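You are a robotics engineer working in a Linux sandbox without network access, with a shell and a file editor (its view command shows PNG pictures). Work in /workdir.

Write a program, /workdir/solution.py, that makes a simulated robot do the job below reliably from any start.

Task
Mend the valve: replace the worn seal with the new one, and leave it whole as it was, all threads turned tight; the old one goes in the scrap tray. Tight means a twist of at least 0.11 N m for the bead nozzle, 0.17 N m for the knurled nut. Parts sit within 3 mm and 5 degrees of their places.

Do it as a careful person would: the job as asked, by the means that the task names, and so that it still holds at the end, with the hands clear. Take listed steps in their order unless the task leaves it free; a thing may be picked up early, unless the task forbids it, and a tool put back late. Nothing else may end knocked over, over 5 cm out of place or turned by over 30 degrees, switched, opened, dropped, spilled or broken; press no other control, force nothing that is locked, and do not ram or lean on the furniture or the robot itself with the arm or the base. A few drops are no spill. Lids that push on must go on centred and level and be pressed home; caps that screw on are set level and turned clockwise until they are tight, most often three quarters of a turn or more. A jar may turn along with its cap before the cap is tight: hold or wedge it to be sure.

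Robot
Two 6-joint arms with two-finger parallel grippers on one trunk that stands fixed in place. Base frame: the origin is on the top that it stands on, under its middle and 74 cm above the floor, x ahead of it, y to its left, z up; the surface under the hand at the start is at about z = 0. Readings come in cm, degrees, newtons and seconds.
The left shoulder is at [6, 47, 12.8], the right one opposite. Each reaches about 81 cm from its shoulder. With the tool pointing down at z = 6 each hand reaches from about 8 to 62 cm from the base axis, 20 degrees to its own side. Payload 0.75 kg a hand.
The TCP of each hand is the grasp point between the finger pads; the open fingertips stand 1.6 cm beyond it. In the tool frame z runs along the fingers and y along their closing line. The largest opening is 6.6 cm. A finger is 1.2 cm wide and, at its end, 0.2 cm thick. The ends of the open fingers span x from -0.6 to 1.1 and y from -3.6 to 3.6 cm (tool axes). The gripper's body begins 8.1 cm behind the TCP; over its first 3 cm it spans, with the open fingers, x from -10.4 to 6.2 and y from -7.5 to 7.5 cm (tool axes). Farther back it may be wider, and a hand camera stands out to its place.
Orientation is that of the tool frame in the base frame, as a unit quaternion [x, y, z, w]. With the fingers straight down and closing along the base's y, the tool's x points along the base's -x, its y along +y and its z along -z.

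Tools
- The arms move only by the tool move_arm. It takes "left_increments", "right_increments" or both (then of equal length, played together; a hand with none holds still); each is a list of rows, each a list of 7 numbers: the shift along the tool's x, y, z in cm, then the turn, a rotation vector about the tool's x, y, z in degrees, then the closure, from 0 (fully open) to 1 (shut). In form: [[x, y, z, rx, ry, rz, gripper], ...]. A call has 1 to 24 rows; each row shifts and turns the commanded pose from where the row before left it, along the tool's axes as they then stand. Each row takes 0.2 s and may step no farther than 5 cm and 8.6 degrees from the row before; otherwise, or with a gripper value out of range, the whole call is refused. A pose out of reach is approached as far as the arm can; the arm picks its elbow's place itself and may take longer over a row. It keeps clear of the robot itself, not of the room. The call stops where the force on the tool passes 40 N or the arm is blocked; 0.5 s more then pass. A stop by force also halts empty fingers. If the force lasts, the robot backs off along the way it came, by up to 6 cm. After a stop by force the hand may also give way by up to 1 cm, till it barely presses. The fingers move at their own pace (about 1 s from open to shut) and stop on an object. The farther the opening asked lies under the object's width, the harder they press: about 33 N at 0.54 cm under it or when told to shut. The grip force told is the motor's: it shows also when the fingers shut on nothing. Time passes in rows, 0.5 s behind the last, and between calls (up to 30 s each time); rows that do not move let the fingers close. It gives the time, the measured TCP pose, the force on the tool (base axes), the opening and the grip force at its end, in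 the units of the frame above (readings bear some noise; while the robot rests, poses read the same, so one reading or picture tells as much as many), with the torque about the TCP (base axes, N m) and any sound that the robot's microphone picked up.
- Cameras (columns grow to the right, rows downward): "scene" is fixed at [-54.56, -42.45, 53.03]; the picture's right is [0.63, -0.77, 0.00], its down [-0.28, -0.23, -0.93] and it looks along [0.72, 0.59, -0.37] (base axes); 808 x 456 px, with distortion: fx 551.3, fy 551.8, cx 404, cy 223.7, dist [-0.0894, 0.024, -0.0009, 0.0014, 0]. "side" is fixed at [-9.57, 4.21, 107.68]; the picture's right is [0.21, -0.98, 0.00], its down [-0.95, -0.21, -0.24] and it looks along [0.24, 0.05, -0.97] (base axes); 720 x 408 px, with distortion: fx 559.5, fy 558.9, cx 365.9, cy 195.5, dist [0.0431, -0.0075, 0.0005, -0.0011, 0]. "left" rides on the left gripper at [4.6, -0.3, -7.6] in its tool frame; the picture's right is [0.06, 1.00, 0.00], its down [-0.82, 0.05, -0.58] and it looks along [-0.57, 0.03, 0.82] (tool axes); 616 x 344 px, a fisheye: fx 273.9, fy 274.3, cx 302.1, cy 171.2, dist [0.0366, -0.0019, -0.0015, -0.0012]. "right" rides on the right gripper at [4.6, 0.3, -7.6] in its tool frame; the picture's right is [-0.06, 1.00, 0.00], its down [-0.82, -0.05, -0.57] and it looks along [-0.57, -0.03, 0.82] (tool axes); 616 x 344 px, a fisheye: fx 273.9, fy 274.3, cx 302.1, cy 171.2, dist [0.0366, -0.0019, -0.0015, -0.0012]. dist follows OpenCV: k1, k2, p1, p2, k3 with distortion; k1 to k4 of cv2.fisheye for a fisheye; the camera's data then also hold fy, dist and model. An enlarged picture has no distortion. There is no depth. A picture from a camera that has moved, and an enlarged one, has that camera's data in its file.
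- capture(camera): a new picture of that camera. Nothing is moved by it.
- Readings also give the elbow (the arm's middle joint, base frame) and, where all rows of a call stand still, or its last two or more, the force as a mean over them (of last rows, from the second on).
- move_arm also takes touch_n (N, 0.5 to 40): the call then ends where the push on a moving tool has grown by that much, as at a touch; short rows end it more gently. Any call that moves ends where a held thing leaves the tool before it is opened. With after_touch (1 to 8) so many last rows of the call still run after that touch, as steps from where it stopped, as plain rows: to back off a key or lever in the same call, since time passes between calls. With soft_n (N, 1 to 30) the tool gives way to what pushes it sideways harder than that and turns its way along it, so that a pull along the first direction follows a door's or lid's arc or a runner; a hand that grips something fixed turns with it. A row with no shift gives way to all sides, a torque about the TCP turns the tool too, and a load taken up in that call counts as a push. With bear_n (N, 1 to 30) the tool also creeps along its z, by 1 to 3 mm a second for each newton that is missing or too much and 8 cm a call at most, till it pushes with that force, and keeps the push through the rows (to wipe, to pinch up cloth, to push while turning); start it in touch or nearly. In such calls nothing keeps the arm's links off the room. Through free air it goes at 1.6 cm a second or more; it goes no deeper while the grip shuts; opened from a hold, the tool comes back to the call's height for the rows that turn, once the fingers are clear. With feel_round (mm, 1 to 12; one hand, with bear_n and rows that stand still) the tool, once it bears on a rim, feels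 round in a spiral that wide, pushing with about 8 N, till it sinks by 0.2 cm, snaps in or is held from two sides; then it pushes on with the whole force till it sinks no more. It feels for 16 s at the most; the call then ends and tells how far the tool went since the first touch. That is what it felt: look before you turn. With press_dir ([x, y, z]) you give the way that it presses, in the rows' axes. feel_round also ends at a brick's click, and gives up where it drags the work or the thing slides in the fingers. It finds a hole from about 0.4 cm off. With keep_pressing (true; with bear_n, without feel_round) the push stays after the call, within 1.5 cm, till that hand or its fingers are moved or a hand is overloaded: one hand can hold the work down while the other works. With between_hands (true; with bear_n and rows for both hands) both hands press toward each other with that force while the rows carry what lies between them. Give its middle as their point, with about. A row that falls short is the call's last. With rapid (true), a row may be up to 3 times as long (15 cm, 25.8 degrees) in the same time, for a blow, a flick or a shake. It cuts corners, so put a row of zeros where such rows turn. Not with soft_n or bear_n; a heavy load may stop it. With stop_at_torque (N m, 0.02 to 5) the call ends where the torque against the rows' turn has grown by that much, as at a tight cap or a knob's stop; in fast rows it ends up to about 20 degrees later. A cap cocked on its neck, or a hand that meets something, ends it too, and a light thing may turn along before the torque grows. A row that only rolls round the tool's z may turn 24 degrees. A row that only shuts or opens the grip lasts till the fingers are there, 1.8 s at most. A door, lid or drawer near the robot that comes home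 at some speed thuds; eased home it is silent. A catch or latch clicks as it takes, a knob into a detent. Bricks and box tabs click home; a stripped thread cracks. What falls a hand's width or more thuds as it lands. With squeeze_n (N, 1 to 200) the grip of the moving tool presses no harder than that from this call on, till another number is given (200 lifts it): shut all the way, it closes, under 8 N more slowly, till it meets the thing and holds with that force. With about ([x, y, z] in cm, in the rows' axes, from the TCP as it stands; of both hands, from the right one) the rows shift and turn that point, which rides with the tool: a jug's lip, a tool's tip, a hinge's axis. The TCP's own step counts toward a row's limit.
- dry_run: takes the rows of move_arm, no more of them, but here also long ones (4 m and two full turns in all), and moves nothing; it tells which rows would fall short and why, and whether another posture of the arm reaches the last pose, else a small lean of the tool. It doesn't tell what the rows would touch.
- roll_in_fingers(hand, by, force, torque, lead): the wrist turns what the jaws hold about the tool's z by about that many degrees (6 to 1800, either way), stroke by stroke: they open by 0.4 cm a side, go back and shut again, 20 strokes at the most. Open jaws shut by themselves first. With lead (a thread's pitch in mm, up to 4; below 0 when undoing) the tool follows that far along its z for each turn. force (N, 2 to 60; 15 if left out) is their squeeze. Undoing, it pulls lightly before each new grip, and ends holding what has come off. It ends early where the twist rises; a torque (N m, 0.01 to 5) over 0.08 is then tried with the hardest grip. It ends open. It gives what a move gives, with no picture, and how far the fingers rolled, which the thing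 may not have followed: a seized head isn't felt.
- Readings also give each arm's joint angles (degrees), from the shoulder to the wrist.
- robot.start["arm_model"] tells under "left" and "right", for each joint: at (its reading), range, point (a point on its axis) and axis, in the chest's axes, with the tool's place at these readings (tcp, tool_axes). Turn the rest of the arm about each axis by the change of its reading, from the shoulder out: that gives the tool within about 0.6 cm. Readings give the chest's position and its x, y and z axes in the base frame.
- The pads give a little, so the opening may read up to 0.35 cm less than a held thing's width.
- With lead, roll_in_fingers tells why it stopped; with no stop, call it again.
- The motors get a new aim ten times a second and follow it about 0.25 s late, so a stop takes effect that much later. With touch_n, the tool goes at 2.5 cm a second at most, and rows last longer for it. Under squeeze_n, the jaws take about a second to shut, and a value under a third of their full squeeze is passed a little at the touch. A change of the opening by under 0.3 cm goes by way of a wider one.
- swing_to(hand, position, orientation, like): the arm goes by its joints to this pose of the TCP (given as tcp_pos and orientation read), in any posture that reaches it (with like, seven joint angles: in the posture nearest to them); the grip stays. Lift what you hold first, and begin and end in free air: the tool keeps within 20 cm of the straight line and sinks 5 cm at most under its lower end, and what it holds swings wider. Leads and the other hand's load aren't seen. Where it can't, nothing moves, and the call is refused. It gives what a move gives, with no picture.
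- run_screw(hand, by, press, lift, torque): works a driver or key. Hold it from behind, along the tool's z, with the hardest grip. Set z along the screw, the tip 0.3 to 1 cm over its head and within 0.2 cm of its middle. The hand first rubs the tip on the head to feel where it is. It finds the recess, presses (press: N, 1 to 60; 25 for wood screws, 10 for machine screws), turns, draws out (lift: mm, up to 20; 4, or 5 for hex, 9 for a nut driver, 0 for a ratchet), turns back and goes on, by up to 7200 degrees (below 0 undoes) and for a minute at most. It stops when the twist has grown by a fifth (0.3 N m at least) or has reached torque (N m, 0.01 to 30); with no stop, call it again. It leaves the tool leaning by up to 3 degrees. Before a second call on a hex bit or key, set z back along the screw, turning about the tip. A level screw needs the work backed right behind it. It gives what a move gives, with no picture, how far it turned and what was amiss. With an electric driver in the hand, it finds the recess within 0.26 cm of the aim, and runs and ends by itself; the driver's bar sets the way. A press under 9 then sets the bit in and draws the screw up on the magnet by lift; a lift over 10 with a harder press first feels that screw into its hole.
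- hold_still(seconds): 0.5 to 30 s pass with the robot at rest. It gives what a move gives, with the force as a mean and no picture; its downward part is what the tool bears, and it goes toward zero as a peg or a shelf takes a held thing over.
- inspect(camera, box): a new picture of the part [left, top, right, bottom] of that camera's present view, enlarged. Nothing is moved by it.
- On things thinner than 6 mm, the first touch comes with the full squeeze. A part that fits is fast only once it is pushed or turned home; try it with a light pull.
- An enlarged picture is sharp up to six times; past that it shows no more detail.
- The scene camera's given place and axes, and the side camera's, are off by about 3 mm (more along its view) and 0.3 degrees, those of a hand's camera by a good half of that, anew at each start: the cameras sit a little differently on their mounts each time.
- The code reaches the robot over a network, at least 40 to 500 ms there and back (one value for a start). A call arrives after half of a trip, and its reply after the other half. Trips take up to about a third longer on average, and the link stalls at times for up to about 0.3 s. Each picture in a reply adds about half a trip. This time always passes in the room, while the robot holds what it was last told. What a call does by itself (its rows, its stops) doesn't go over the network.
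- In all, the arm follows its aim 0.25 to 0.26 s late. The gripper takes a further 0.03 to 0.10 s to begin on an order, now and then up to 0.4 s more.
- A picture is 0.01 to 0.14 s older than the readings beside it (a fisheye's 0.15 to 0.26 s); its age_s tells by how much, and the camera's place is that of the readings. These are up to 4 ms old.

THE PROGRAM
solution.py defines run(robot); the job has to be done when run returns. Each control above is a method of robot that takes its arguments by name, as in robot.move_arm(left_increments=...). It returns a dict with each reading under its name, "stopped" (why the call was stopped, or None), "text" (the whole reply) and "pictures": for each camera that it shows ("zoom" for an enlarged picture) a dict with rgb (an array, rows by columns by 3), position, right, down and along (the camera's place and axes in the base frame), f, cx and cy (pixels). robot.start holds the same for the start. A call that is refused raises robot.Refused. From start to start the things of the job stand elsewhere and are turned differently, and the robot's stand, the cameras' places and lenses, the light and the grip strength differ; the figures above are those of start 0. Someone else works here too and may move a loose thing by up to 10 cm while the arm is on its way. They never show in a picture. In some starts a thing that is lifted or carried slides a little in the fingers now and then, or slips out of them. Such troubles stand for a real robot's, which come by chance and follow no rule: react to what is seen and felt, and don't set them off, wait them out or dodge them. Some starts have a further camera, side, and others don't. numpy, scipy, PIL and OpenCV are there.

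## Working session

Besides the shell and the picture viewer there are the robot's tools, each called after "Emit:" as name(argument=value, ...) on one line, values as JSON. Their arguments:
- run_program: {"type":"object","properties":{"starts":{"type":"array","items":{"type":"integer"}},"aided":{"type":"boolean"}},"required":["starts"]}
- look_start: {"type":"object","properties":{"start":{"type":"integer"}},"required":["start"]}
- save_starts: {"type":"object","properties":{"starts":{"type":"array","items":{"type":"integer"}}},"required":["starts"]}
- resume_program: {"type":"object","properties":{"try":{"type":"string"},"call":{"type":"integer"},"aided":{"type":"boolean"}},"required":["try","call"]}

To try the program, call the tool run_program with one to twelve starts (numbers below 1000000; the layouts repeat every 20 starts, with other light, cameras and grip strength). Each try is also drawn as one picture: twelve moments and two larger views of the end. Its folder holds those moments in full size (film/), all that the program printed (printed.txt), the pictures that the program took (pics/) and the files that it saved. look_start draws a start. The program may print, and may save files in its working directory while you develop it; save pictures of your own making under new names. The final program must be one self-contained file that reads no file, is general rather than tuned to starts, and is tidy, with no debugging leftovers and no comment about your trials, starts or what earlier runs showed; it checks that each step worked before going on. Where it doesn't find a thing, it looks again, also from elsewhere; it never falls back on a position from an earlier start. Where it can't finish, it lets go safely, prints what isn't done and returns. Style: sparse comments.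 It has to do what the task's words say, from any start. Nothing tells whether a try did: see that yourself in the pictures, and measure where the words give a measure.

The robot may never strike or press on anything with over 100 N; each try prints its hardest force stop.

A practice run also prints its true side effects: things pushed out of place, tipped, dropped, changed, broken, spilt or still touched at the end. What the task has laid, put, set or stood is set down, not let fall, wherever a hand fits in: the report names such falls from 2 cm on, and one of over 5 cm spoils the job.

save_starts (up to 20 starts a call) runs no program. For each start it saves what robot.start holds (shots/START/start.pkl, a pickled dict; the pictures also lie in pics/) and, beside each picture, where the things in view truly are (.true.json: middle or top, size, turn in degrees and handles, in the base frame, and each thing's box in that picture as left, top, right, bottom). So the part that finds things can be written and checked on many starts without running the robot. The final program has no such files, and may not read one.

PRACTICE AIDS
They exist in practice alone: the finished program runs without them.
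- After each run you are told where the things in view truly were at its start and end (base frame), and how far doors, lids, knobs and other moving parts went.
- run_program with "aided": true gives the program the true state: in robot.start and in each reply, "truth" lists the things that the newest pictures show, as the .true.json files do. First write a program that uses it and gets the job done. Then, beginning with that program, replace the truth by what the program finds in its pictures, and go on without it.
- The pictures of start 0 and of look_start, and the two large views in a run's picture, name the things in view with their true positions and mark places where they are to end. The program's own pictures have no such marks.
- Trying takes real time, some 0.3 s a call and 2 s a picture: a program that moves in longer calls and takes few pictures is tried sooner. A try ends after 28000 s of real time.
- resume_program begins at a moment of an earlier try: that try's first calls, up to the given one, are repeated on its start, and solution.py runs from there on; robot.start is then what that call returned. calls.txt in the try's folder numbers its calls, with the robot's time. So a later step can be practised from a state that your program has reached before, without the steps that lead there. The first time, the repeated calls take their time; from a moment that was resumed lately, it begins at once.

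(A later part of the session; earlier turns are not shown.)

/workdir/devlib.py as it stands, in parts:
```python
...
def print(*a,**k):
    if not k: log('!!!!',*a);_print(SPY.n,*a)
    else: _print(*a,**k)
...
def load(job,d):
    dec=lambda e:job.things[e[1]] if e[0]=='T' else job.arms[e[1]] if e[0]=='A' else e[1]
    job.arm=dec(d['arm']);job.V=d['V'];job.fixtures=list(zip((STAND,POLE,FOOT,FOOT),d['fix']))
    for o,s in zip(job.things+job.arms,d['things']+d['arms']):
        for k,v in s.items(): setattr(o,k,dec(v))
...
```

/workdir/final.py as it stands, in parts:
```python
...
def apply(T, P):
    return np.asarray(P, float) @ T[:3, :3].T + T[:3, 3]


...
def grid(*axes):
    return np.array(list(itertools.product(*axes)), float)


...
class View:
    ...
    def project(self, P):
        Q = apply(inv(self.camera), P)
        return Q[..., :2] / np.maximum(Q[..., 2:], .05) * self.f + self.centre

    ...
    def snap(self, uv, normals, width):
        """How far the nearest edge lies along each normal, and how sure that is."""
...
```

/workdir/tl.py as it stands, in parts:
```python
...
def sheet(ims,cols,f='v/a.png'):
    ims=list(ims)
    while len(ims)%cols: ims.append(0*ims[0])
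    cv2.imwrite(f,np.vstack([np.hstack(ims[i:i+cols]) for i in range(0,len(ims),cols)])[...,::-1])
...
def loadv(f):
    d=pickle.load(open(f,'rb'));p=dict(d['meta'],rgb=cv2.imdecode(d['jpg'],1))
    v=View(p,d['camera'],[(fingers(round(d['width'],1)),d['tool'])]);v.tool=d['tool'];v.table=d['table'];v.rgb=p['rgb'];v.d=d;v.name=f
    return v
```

View /workdir/v/a.png

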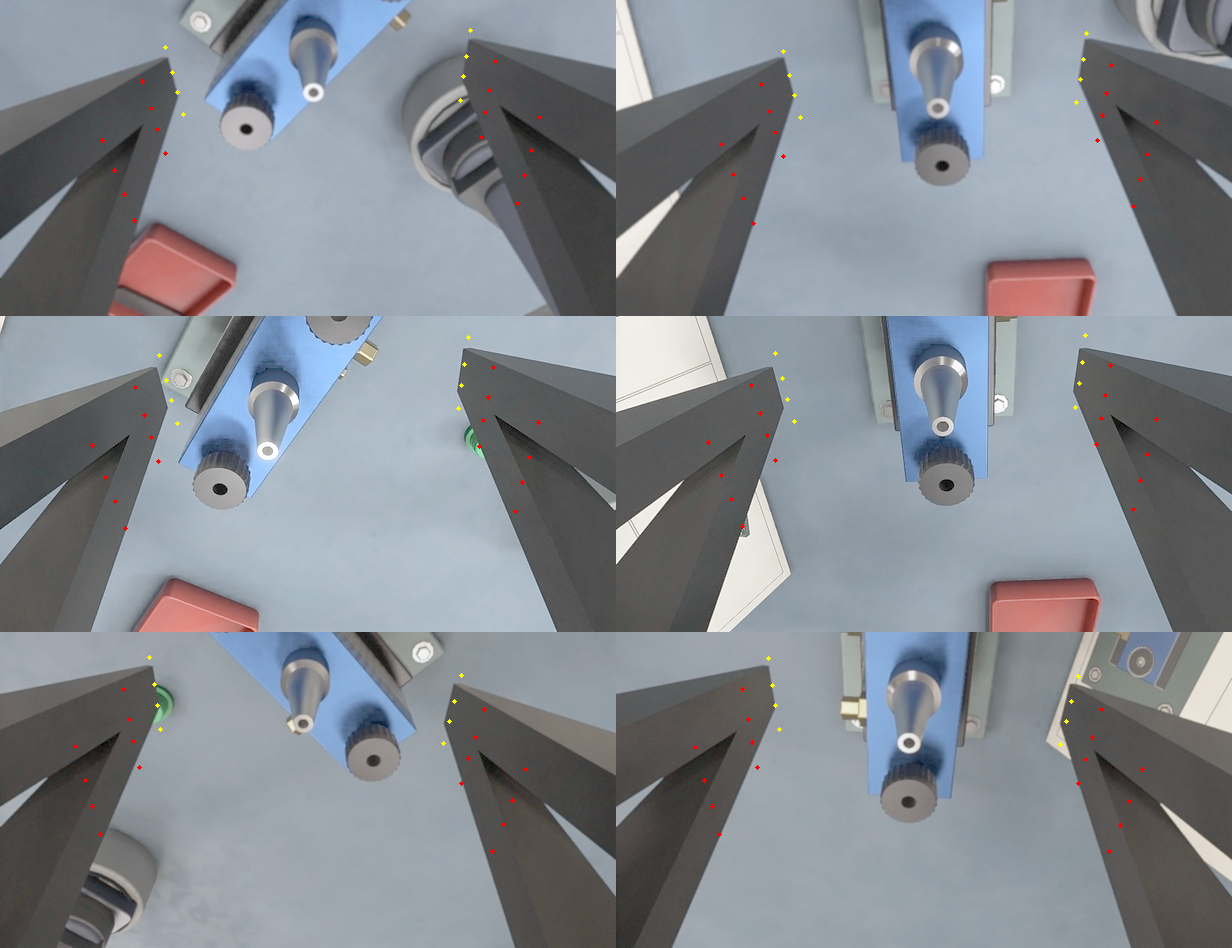

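```bash
cd /workdir && cat > t_fing.py <<'EOF'
from tl import *
def tips(view,width):
    P=grid((-width/2,width/2),np.arange(0,.7,.1),[1.6])[:,[1,0,2]]
    uv=view.project(apply(view.tool,P));seen=uv.copy()
    for w in(5,3,1.5):
        miss,sure=view.snap(seen,np.tile([1.,0],(len(uv),1)),w)
        seen[:,0]+=np.repeat(np.median(miss.reshape(2,-1),1),len(uv)//2)
    gap=lambda uv:np.diff(uv[:,0].reshape(2,-1).mean(1))[0]
    return 12.2*(gap(uv)/gap(seen)-1),(seen-uv)[:,0].mean()/45
for r in sorted(glob.glob('runs/026_start*')):
    out={'left':[],'right':[]}
    for f in sorted(glob.glob(r+'/v*.pkl')):
        d=pickle.load(open(f,'rb'))
        if d['held'] or d['meta']['f']<400 or d['width']<5: continue
        v=loadv(f);out[d['side']].append((d['width'],*tips(v,d['width'])))
    for k,o in out.items():
        if o:
            o=np.array(o);a=o[o[:,0]>6];b=o[o[:,0]<6]
            print(r[9:],k,a[:6,1],'5.3: %.2f'%np.median(b[:,1]) if len(b) else '','y %.2f'%np.median(o[3:,2]))
EOF
python3 t_fing.py
```

```text
start0 left [0.66 0.63 0.61 0.59]  y 0.02
start0 right [0.05 0.05 0.04 0.03 0.03] 5.3: -0.05 y -0.04
start1 left [0.29 0.25 0.22 0.21 0.2 ]  y 0.03
start1 right [0.12 0.12 0.09 0.07 0.07] 5.3: -0.04 y -0.02
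start10 left [-0.2  -0.2  -0.06 -0.2  -0.2 ]  y 0.04
start10 right [0.32 0.31 0.29 0.29 0.28] 5.3: 0.18 y 0.01
start12 right [-0.22 -0.21 -0.19 -0.19 -0.19] 5.3: -0.16 y 0.08
start15 left [-0.19 -0.63 -0.6  -0.55]  y -0.04
start15 right [-0.03 -0.07  0.04 -0.08 -0.07] 5.3: -0.04 y -0.12
start18 left [-0.06 -0.1  -0.08 -0.07 -0.05]  y 0.07
start18 right [0.2  0.18 0.14 0.12 0.11] 5.3: 0.01 y 0.07
start2 left [-0.43 -0.4  -0.4  -0.29]  y 0.03
start2 right [ 0.04 -0.04 -0.02 -0.02 -0.02]  y -0.02
start3 left [0.28 0.26 0.22 0.22 0.23]  y 0.01
start3 right [0.09 0.1  0.09 0.05 0.05 0.06] 5.3: 0.05 y -0.03
start4 left [-0.17 -0.16 -0.17 -0.13] 5.3: -0.06 y 0.01
start4 right [-0.01 -0.09 -0.02 -0.07 -0.09] 5.3: -0.07 y 0.11
start6 left [0.25 0.3  0.31 0.24 0.25] 5.3: 0.16 y -0.05
start8 left [-0.02  0.07 -0.01 -0.01]  y -0.04
start8 right [-0.39 -0.49 -0.5  -0.49 -0.02]  y 0.02
start9 left [ 0.01  0.2   0.19  0.06 -0.08]  y 0.06
start9 right [-0.04  0.04 -0.03 -0.03 -0.04] 5.3: -0.15 y 0.02
```

```bash
cd /workdir && cat > t_meas.py <<'EOF'
from tl import *
ims=[]
for s,n in((15,403),(3,372),(1,370),(15,343),(4,648),(15,582),(3,514),(15,237)):
    fs=[f for f in glob.glob(f'runs/026_start{s}/o*_measure.jpg') if abs(int(f.split('/o')[1][:4])-n)<4]
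    v=loadv(fs[0].replace('/o','/v').replace('_measure.jpg','.pkl'))
    im=cv2.imread(fs[0])[...,::-1];c=v.project(apply(v.tool,[.25,0,1.]))
    x,y=(c-(95,100)).astype(int)
    ims.append(np.vstack([cv2.resize(i[y:y+200,x:x+190],None,fx=1.3,fy=1.3,interpolation=cv2.INTER_CUBIC) for i in((255*(v.rgb/255.)**.6).astype(np.uint8),im)]))
sheet(ims,8)
EOF
python3 t_meas.py
```

```text
(no output)
```

View /workdir/v/a.png

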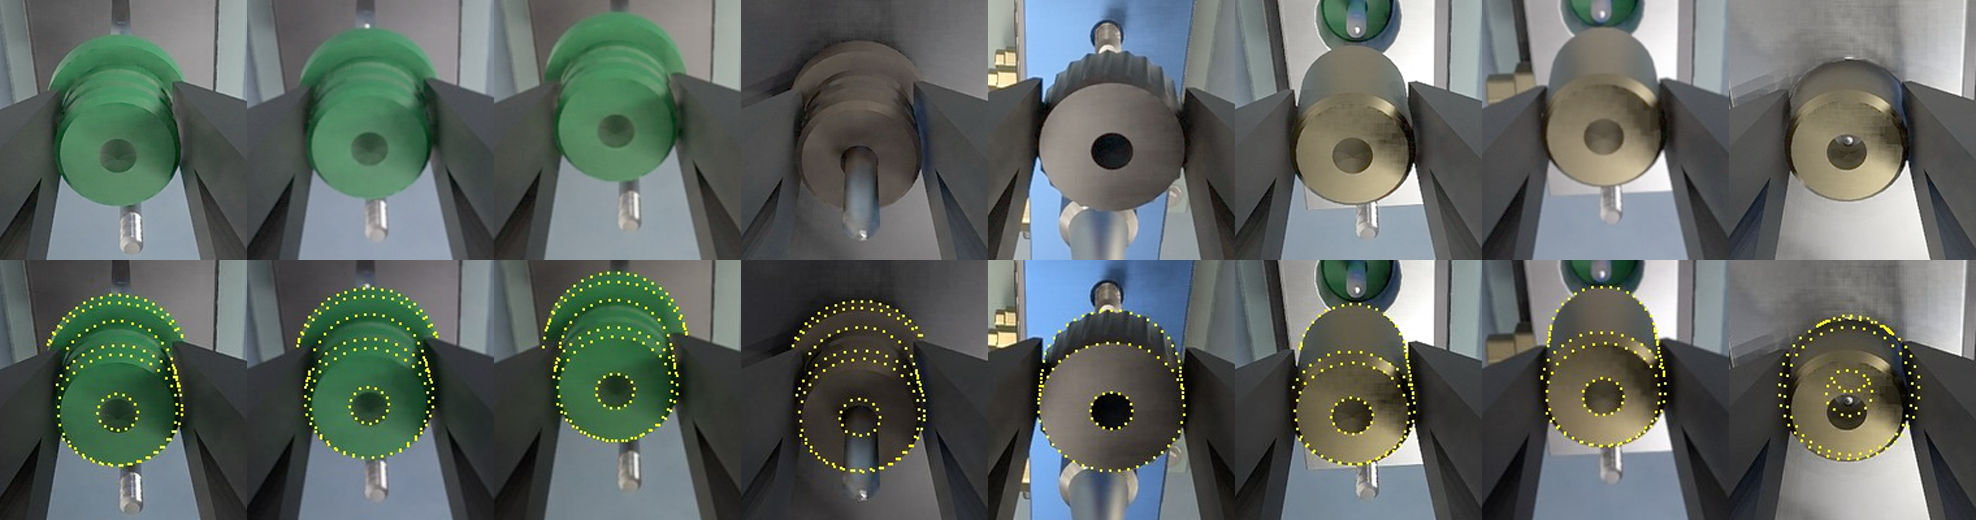

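```bash
cd /workdir && ls && wc -l src/* && cat mk.sh && cat src/a_geo.py src/b_vis.py
```

```text
__pycache__
arm0.py
cal9.pkl
cfg.py
dev.py
devlib.py
exp.py
expj.py
final.py
ins.py
lg.sh
lib0.py
mk.sh
mont.py
pics
pj.py
runs
shots
solution.py
src
src_024
start0
t1.py
t10.py
t11.py
t12.py
t13.py
t14.py
t15.py
t16.py
t2.py
t3.py
t4.py
t5.py
t6.py
t7.py
t8.py
t9.py
t_fing.py
t_leaf.py
t_leaf2.py
t_meas.py
tl.py
tools_list.py
truth20.pkl
v
vis0.py
  246 src/a_geo.py
  214 src/b_vis.py
  250 src/c_arm.py
  243 src/d_bench.py
  374 src/e_job.py
 1327 total
#!/bin/sh
cd /workdir
cat src/a_geo.py src/b_vis.py src/c_arm.py src/d_bench.py src/e_job.py > final.py
if [ "$1" = final ]; then cp final.py solution.py; else cat final.py dev.py > solution.py; fi
python3 -m py_compile solution.py && (python3 -m pyflakes final.py 2>/dev/null; wc -l final.py)
"""Replace the worn seal of the valve. Lengths in cm, angles in degrees.

Things are placed in the valve's frame: origin on the table under the needle,
y along the two studs, x away from the robot.
"""
import functools
import itertools

import cv2
import numpy as np
from scipy.optimize import least_squares
from scipy.spatial.transform import Rotation


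# ---------------------------------------------------------------- poses

def pose(x=0., y=0., z=0., rx=0., ry=0., rz=0.):
    T = np.eye(4)
    T[:3, :3] = cv2.Rodrigues(np.radians([rx, ry, rz]).astype(float))[0]
    T[:3, 3] = x, y, z
    return T


def vector(T):
    return np.r_[T[:3, 3], Rotation.from_matrix(T[:3, :3]).as_rotvec(degrees=True)]


def inv(T):
    U = np.eye(4)
    U[:3, :3] = T[:3, :3].T
    U[:3, 3] = -U[:3, :3] @ T[:3, 3]
    return U


def apply(T, P):
    return np.asarray(P, float) @ T[:3, :3].T + T[:3, 3]


def nudged(T, e):
    """T shifted by e[:3] and turned in place by e[3:], along the outer axes."""
    U = pose(*e)
    U[:3, :3] = U[:3, :3] @ T[:3, :3]
    U[:3, 3] += T[:3, 3]
    return U


def raised(T, by):
    return pose(z=by) @ T


def turned(T, by):
    return nudged(T, np.array([0, 0, 0, 0, 0, by]))


def offset(A, B):
    """The nudge that takes B to A."""
    turn = Rotation.from_matrix(A[:3, :3] @ B[:3, :3].T).as_rotvec(degrees=True)
    return np.r_[A[:3, 3] - B[:3, 3], turn]


def down(x, y, z, yaw, lean=0.):
    """Tool pointing down, or leaning so that it points away from its camera."""
    return pose(x, y, z, rz=yaw) @ pose(ry=180 - lean)


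def heading(T):
    return np.degrees(np.arctan2(-T[0, 1], T[1, 1]))


def wrap(a):
    return (a + 180) % 360 - 180


def tilt(T):
    return angle(T[:3, 2], (0, 0, 1))


def angle(a, b):
    return np.degrees(np.arccos(np.clip(np.dot(a, b), -1, 1)))


def grid(*axes):
    return np.array(list(itertools.product(*axes)), float)


def spread(reach, step):
    n = int(round(reach / step))
    return np.array(sorted(np.arange(-n, n + 1) * step, key=abs))


# ---------------------------------------------------------------- shapes

def line(a, b, step):
    d = np.subtract(b, a)
    length = np.linalg.norm(d) + 1e-9
    n = max(1, int(round(length / step)))
    return np.c_[a + np.outer((np.arange(n) + .5) / n, d), np.tile(d / length, (n, 1))]


def circle(x, y, z, r, step):
    a = np.linspace(0, 2 * np.pi, max(16, int(2 * np.pi * r / step)), endpoint=False)
    return np.c_[x + r * np.cos(a), y + r * np.sin(a), z + 0 * a, -np.sin(a), np.cos(a), 0 * a]


class Block:
    """Solid between two rectangles (x0, x1, y0, y1) at the heights z0 and z1."""

    def __init__(self, z0, z1, first, second=None):
        C = self.corners = np.array([(r[i], r[j], z) for r, z in ((first, z0), (second or first, z1))
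                                     for i, j in ((0, 2), (1, 2), (1, 3), (0, 3))], float)
        faces = np.array([(0, 1, 2), (4, 5, 6), (0, 1, 4), (1, 2, 5), (2, 3, 6), (3, 0, 7)])
        A = C[faces[:, 0]]
        N = np.cross(C[faces[:, 1]] - A, C[faces[:, 2]] - A)
        N *= (np.sign(((A - C.mean(0)) * N).sum(1)) / np.linalg.norm(N, axis=1))[:, None]
        self.normals, self.levels = N, (N * A).sum(1)

    def gap(self, P):
        return (P @ self.normals.T - self.levels).max(1)

    def span(self, eye, rays):
        rate = rays @ self.normals.T + 1e-12
        t = (self.levels - self.normals @ eye) / rate
        return np.where(rate < 0, t, -np.inf).max(1), np.where(rate > 0, t, np.inf).min(1)

    def edges(self, eye, step):
        C = self.corners
        return np.vstack([line(C[a], C[b], step) for i in range(4)
                          for a, b in ((i, (i + 1) % 4), (i + 4, (i + 1) % 4 + 4), (i, i + 4))])


class Cone:
    """Solid of revolution with the radius r0 at z0 and r1 at z1."""

    def __init__(self, z0, z1, r0, r1=None, x=0., y=0.):
        self.z0, self.z1, self.r0, self.r1, self.x, self.y = z0, z1, r0, r1 or r0, x, y
        self.slope = (self.r1 - r0) / (z1 - z0)
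        self.corners = self.rims(np.inf)[:, :3]

    def rims(self, step):
        return np.vstack([circle(self.x, self.y, z, r, step)
                          for z, r in ((self.z0, self.r0), (self.z1, self.r1))])

    def aside(self, P):
        return np.hypot(P[:, 0] - self.x, P[:, 1] - self.y) - self.r0 - self.slope * (P[:, 2] - self.z0)

    def gap(self, P):
        return np.maximum(self.aside(P), np.maximum(self.z0 - P[:, 2], P[:, 2] - self.z1))

    def span(self, eye, rays):
        o, r = eye[:2] - (self.x, self.y), self.r0 + self.slope * (eye[2] - self.z0)
        rise = rays[:, 2] + 1e-12
        widen = self.slope * rise
        a = (rays[:, :2] ** 2).sum(1) - widen ** 2 + 1e-12
        b = rays[:, :2] @ o - r * widen
        square = b * b - a * (o @ o - r * r)
        root = np.sqrt(np.maximum(square, 0))
        ends = (self.z0 - eye[2]) / rise, (self.z1 - eye[2]) / rise
        enter = np.where((a > 0) | (widen > 0), (-b - root) / a, -np.inf)
        leave = np.where((a > 0) | (widen < 0), (-b + root) / a, np.inf)
        enter = np.where(square > 0, np.maximum(enter, np.minimum(*ends)), np.inf)
        return enter, np.minimum(leave, np.maximum(*ends))

    def edges(self, eye, step):
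        found = [self.rims(step)]
        o = eye[:2] - (self.x, self.y)
        c = (self.r0 + self.slope * (eye[2] - self.z0)) / (np.linalg.norm(o) + 1e-9)
        if abs(c) < 1:
            for a in np.arctan2(o[1], o[0]) + np.array([-1, 1]) * np.arccos(c):
                found.append(line(*[np.array([self.x + r * np.cos(a), self.y + r * np.sin(a), z])
                                    for z, r in ((self.z0, self.r0), (self.z1, self.r1))], step))
        return np.vstack(found)


class Shape:
    """Solids with holes through them; the extras take room but give no edges to fit."""

    def __init__(self, solids, holes=(), extras=()):
        self.sharp, self.holes, self.solids = solids, holes, [*solids, *extras]
        self.corners = np.vstack([s.corners for s in self.solids])
        self.middle = (self.corners.min(0) + self.corners.max(0)) / 2
        self.radius = np.linalg.norm(self.corners - self.middle, axis=1).max()
        self.points = np.vstack([self.corners] + [s.edges(np.array([0, 0, 99.]), 1.)[:, :3] for s in self.solids])

    def gap(self, P):
        return np.min([s.gap(P) for s in self.solids], axis=0)

    def edges(self, eye, step):
        return np.vstack([s.edges(eye, step) for s in self.sharp] + [h.rims(step) for h in self.holes])

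    def hides(self, eye, P):
        far = np.linalg.norm(P - eye, axis=1)
        rays = (P - eye) / far[:, None]
        hidden = np.zeros(len(P), bool)
        for solid in self.solids:
            enter, leave = solid.span(eye, rays)
            i = np.flatnonzero((enter < leave - .02) & (enter > 0) & (enter < far - .04))
            for hole in self.holes:
                ends = [eye + rays[i] * t[i, None] for t in (enter, np.minimum(leave, far))]
                i = i[np.maximum(hole.aside(ends[0]), hole.aside(ends[1])) > .01]
            hidden[i] = True
        return hidden


def rect(a, b):
    return -a, a, -b, b


STUD = 4.6
STAND = Shape(
    [Block(0, .97, rect(4.94, 8.44)), Cone(.97, 5.5, 2.73), Block(5.5, 7, rect(2.85, 5.76)),
     Cone(7, 10.6, .25)]
    + [Cone(.97, 1.08, .7, x=x, y=y) for x, y in grid((-3.8, 3.8), (-7.3, 7.3))]
    + [c for y in (-STUD, STUD) for c in (Cone(7, 13.1, .3, y=y), Cone(13.1, 13.25, .3, .19, y=y))],
    extras=[Block(1.8, 4.8, (-4.3, -2.6, -.6, .6)), Cone(10.6, 11, .25, .05)])
SEAL = Shape([Cone(0, .53, 1.305), Cone(.53, 1.855, 1.), Cone(1.855, 2, 1., .91)], [Cone(0, 2, .3)])
SEAT = Shape([Cone(0, 2.23, 1.), Cone(2.23, 2.4, 1., .89)], [Cone(0, 2.4, .32)])
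NUT = Shape([Cone(0, .77, .72), Cone(.77, 2, 1.235, 1.173)], [Cone(0, 2, .34)])
HOUSING = Shape([Block(0, 3.2, rect(1.975, 5.78))],
                [Cone(.62, 3.2, 1.09)] + [Cone(0, 3.2, .4, y=y) for y in (-STUD, STUD)],
                [Block(1., 2.6, (-3.6, -1.98, -3.7, -2.1))])
PLATE = Shape([Block(0, 1.8, rect(1.98, 5.79)), Cone(1.8, 3.31, 1.046), Cone(3.31, 3.53, 1.046, .8),
               Cone(3.53, 6.83, .8, .35)], [Cone(0, 1.8, .4, y=y) for y in (-STUD, STUD)])
TRAY = Shape([Block(0, .4, rect(5, 6.5))]
             + [Block(.4, 2.5, r) for r in ((-5, -4.6, -6.5, 6.5), (4.6, 5, -6.5, 6.5),
                                            (-4.6, 4.6, -6.5, -6.1), (-4.6, 4.6, 6.1, 6.5))])
LEAFLET = Shape([Block(0, 26.5, (0, 19.3, -21, 21), (14, 14.4, -21, 21))])
POLE = Shape([Cone(0, 10, 4.6), Block(10, 60, (-3, 2.5, -2.5, 2.5), (-14, -2, -5, 5))])
FOOT = Shape([Cone(0, 2, 10.5), Cone(2, 14, 6.2)])
WRIST = Shape([Block(-20, -8.1, (-10.4, 6.2, -7.5, 7.5)), Block(-8.1, -5.8, (-2.6, 7, -2.5, 2.5))])


@functools.lru_cache(None)
def fingers(width):
    w = width / 2
    return Shape([Block(-6, 1.6, (-2.6, 2.5, w + .5, w + 4.3), (-.25, .85, w, w + .25)),
                  Block(-6, 1.6, (-2.6, 2.5, -w - 4.3, -w - .5), (-.25, .85, -w - .25, -w))])


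def clearance(these, those):
    """The least gap between two lists of (shape, pose)."""
    least = np.inf
    for (a, A), (b, B) in itertools.product(these, those):
        between = inv(B) @ A
        if np.linalg.norm(apply(between, a.middle) - b.middle) - a.radius - b.radius < min(least, 5):
            least = min(least, b.gap(apply(between, a.points)).min(), a.gap(apply(inv(between), b.points)).min())
    return least


# ---------------------------------------------------------------- pictures

def ramp(x, zero, one):
    return np.clip((x - zero) / (one - zero), 0, 1)


# Colours by log red/green, log blue/green and log brightness, each less the table's.
TINTS = {
    'table': lambda r, b, l: ramp(np.hypot(r, b), .11, .06),
    'blue': lambda r, b, l: ramp(b - r, .15, .4),
    'red': lambda r, b, l: ramp(r, .45, .7),
    'green': lambda r, b, l: ramp(-r - b, .5, .9),
    'teal': lambda r, b, l: ramp(np.hypot(r - .02, b + .13), .1, .05),
    'paper': lambda r, b, l: ramp(l, .15, .35) * ramp(r - b, 0, .08),
    'steel': lambda r, b, l: ramp(r - b, .1, .2) * ramp(r - b, .5, .42) * ramp(l, -.9, -.6),
    'black': lambda r, b, l: ramp(r - b, .1, .2) * ramp(r - b, .5, .42) * ramp(l, .2, 0),
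    'brown': lambda r, b, l: ramp(r, .17, .23) * ramp(r, .6, .5) * ramp(r + b, -.17, -.11) * ramp(b, -.15, -.2),
    'brass': lambda r, b, l: ramp(r, .08, .15) * ramp(r + b, -.06, -.14),
}


BENCH = grid(range(8, 45, 2), range(-38, 40, 2), [0])


def camera_pose(picture):
    T = pose(*picture['position'])
    T[:3, :3] = Rotation.from_matrix(np.array([picture[k] for k in ('right', 'down', 'along')]).T).as_matrix()
    return T


class View:
    """A picture with its camera's pose, and the (shape, pose) pairs that hide a part of it."""

    def __init__(self, picture, camera, screens=()):
        self.camera, self.screens = camera, list(screens)
        self.f, self.centre = picture['f'], np.array([picture['cx'], picture['cy']])
        rgb = picture['rgb'].astype(np.float32)
        if picture.get('dist') is not None:
            K = np.array([[self.f, 0, self.centre[0]], [0, self.f, self.centre[1]], [0, 0, 1]])
            rgb = cv2.undistort(rgb, K, np.array(picture['dist'], float))
        self.size = np.array(rgb.shape[1::-1])
        r, g, b = np.moveaxis(np.log(cv2.GaussianBlur(rgb, (0, 0), 1.) + 4), 2, 0)
        self.colour = np.dstack([r - g, b - g, g])
        self.grey = cv2.GaussianBlur(np.sqrt(rgb + 8), (0, 0), .8)
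        self.table = self.ridges = self.tool = self.joints = None

    def correct(self, motion):
        """Move the camera so that what seemed displaced by this motion is in its place."""
        back = inv(motion)
        self.camera, self.tool = back @ self.camera, back @ self.tool
        self.screens = [(shape, back @ T) for shape, T in self.screens]

    def project(self, P):
        Q = apply(inv(self.camera), P)
        return Q[..., :2] / np.maximum(Q[..., 2:], .05) * self.f + self.centre

    def onto(self, uv, z):
        ray = self.camera[:3, :3] @ np.r_[(uv - self.centre) / self.f, 1]
        return self.camera[:3, 3] + ray * (z - self.camera[2, 3]) / min(ray[2], -.05)

    def inside(self, uv):
        return ((uv > 3) & (uv < self.size - 4)).all(-1)

    def read(self, image, P):
        uv = self.project(P)
        u, v = np.moveaxis(np.clip(np.round(uv), 0, self.size - 1).astype(int), -1, 0)
        return image[v, u], self.inside(uv)

    def open_to(self, P, others=()):
        free = self.inside(self.project(P))
        for shape, T in [*self.screens, *others]:
            U = inv(T)
            free[free] = ~shape.hides(apply(U, self.camera[:3, 3]), apply(U, P[free]))
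        return free

    def sample_table(self, P, known=None):
        """Take the table's colour from the points P, most of which lie bare."""
        colours = self.read(self.colour, P[self.open_to(P)])[0]
        if known is None:
            blueness = colours[:, 1] - colours[:, 0]
            self.table = np.median(colours[blueness >= np.median(blueness)], 0)
        else:
            alike = colours[np.linalg.norm(colours[:, :2] - known[:2], axis=1) < .08]
            self.table = np.median(alike, 0) if len(alike) > 10 else known

    def tint(self, name):
        return TINTS[name](*np.moveaxis(self.colour - self.table, 2, 0)).astype(np.float32)

    def mask(self, things, grow=0):
        image = np.zeros(self.size[::-1], np.uint8)
        for shape, T in things:
            for solid in shape.solids:
                P = apply(T, np.vstack([solid.corners, solid.edges(np.array([0, 0, 99.]), 2.)[:, :3]]))
                P = P[apply(inv(self.camera), P)[:, 2] > .5]
                if len(P) > 2:
                    cv2.fillConvexPoly(image, cv2.convexHull(np.round(self.project(P)).astype(np.int32)), 1)
        return cv2.dilate(image, np.ones((2 * grow + 1,) * 2, np.uint8)) > 0

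    def outline(self, things, others=()):
        """The visible points of the things' edges, with their directions."""
        found = []
        for shape, T in things:
            eye = apply(inv(T), self.camera[:3, 3])
            E = shape.edges(eye, np.clip(7 * np.linalg.norm(eye - shape.middle) / self.f, .12, 1.))
            found.append(np.c_[apply(T, E[:, :3]), E[:, 3:] @ T[:3, :3].T])
        E = np.vstack(found)
        return E[self.open_to(E[:, :3], [*things, *others])]

    def seek(self, things, pivot, nudges, others=()):
        """Which of these motions about the pivot puts the things' edges on the picture's, and how well."""
        if self.ridges is None:
            gx, gy = (cv2.Sobel(self.grey, cv2.CV_32F, *d) / 8 for d in ((1, 0), (0, 1)))
            full = np.sqrt((gx ** 2 + gy ** 2).sum(2))
            self.ridges = np.array([cv2.GaussianBlur(
                (np.linalg.norm(gx * np.cos(a) + gy * np.sin(a), axis=2) / (full + 1e-3)) ** 8 * full / (full + .3),
                (0, 0), 2.) for a in np.arange(8) * np.pi / 8])
        E = self.outline(things, others)
        if len(E) < 10:
            return np.eye(4), 0.
        E = E[::len(E) // 300 + 1]
        motions = np.tile(np.eye(4), (len(nudges), 1, 1))
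        motions[:, :3, :3] = Rotation.from_rotvec(nudges[:, 3:], degrees=True).as_matrix()
        motions[:, :3, 3] = nudges[:, :3]
        motions = pivot @ motions @ inv(pivot)
        scores = []
        for some in np.array_split(motions, len(motions) // 500 + 1):
            uv, ahead = (self.project(P @ some[:, :3, :3].transpose(0, 2, 1) + some[:, None, :3, 3])
                         for P in (E[:, :3], E[:, :3] + .01 * E[:, 3:]))
            d = ahead - uv
            way = np.round(np.arctan2(d[..., 0], -d[..., 1]) * 8 / np.pi).astype(int) % 8
            u, v = np.moveaxis(np.clip(np.round(uv), 0, self.size - 1).astype(int), -1, 0)
            scores.append((self.ridges[way, v, u] * self.inside(uv)).mean(1))
        scores = np.concatenate(scores)
        return motions[scores.argmax()], scores.max()

    def snap(self, uv, normals, width):
        """How far the nearest edge lies along each normal, and how sure that is."""
        d = np.arange(-np.ceil(2.5 * width + 2), 2.5 * width + 3, .5)
        X = uv[:, None] + normals[:, None] * d[:, None]
        along = normals[:, None, ::-1] * (-1, 1)
        shade = sum(cv2.remap(self.grey, (X + k * along).astype(np.float32), None, cv2.INTER_LINEAR,
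                              borderMode=cv2.BORDER_REPLICATE) for k in (-1.5, 0, 1.5)) / 3
        G = np.linalg.norm(shade[:, 2:] - shade[:, :-2], axis=2)
        before, here, after = G[:, :-2], G[:, 1:-1], G[:, 2:]
        peak = (here > before) & (here >= after) & (here > .12)
        d = d[2:-2] + peak * .25 * (before - after) / np.minimum(before - 2 * here + after, -1e-6)
        weight = peak * here / (here + .5) * np.exp(-.5 * (d / width) ** 2)
        total = weight.sum(1)
        return (weight * d).sum(1) / (total + 1e-9), total / (total + .15)

    def fit(self, things, pivot, play, start=np.eye(4), others=(), widths=(4, 3, 2, 1.5, 1, 1)):
        """The motion that lays the things' edges on the picture's, and the share of them that is found.

        play tells how large the motion may be, along and about the pivot's axes.
        """
        motion = lambda x: pivot @ pose(*x) @ inv(pivot)
        x, stiff = vector(inv(pivot) @ start @ pivot), 1 / np.square(play)
        for width in widths:
            M = motion(x)
            E = self.outline([(shape, M @ T) for shape, T in things], others)
            if len(E) < 10:
                return M, 0.
            P, ahead = apply(inv(M), E[:, :3]), apply(inv(M), E[:, :3] + .01 * E[:, 3:])
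            for _ in range(2):
                uv = self.project(apply(motion(x), P))
                normals = (self.project(apply(motion(x), ahead)) - uv)[:, ::-1] * (-1, 1)
                normals /= np.linalg.norm(normals, axis=1)[:, None] + 1e-12
                miss, sure = self.snap(uv, normals, width)
                J = np.array([((self.project(apply(motion(x + d), P)) - uv) * normals).sum(1) / 1e-3
                              for d in np.eye(6) * 1e-3])
                W = J * sure / (1 + width ** 2)
                x = x + np.linalg.solve(W @ J.T + np.diag(stiff), W @ miss - stiff * x)
        return motion(x), sure.mean()

    def share(self, tint, shape, T, others=()):
        """How much of the area within a shape's visible edges has its colour."""
        uv = np.round(self.project(self.outline([(shape, T)], others)[:, :3])).astype(np.int32)
        area = cv2.fillConvexPoly(np.zeros(self.size[::-1], np.uint8), cv2.convexHull(uv), 1) > 0
        area &= ~self.mask(self.screens)
        return self.tint(tint)[area].mean() if area.sum() > 30 else 0.

    def agreement(self, tint, P, places):
        """For each (x, y, yaw), how much the points P of a thing standing there have a colour."""
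        c, s = np.cos(np.radians(places[:, 2:])), np.sin(np.radians(places[:, 2:]))
        Q = np.stack([places[:, :1] + c * P[:, 0] - s * P[:, 1], places[:, 1:2] + s * P[:, 0] + c * P[:, 1],
                      0 * c + P[:, 2]], -1)
        value, inside = self.read(self.tint(tint), Q)
        return (value * inside).mean(1)


def valve_score(view, places):
    plate = grid((-1.2, 1.2), (-5, -3, -1.8, 1.8, 3, 5), (11, 12))
    body = grid((-2, 0, 2), (-2, 0, 2), (2, 3.5))
    base = grid((-4.2, 4.2), (-6, -3, 3, 6), (1,))
    return (view.agreement('blue', plate, places) * (.15 + view.agreement('red', body, places))
            * (.15 + view.agreement('teal', base, places)))


def leaflet_score(view, places):
    slope = lambda heights, ys: np.array([(z * .53, y, z) for z, y in grid(heights, ys)])
    face = np.vstack([slope((.7, 4, 9, 14, 19, 25), (-20, -14, -7, 0, 7, 14, 20)), slope((.7,), range(-17, 18, 7))])
    around = np.vstack([grid((-.8,), range(-20, 21, 5), (0,)), slope((1, 5, 10, 15), (-22, 22))])
    return view.agreement('paper', face, places) - .6 * view.agreement('paper', around, places)


def best_place(views, score, places, steps):
    """The (x, y, yaw) that suits the pictures best, refined from a grid of these steps."""
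    for scale in (.5, .2, 0):
        scores = sum(score(view, places) for view in views)
        best = places[scores.argmax()]
        places = best + scale * grid(*[spread(3, 1)] * 3) * steps
    return best, scores.max()
```

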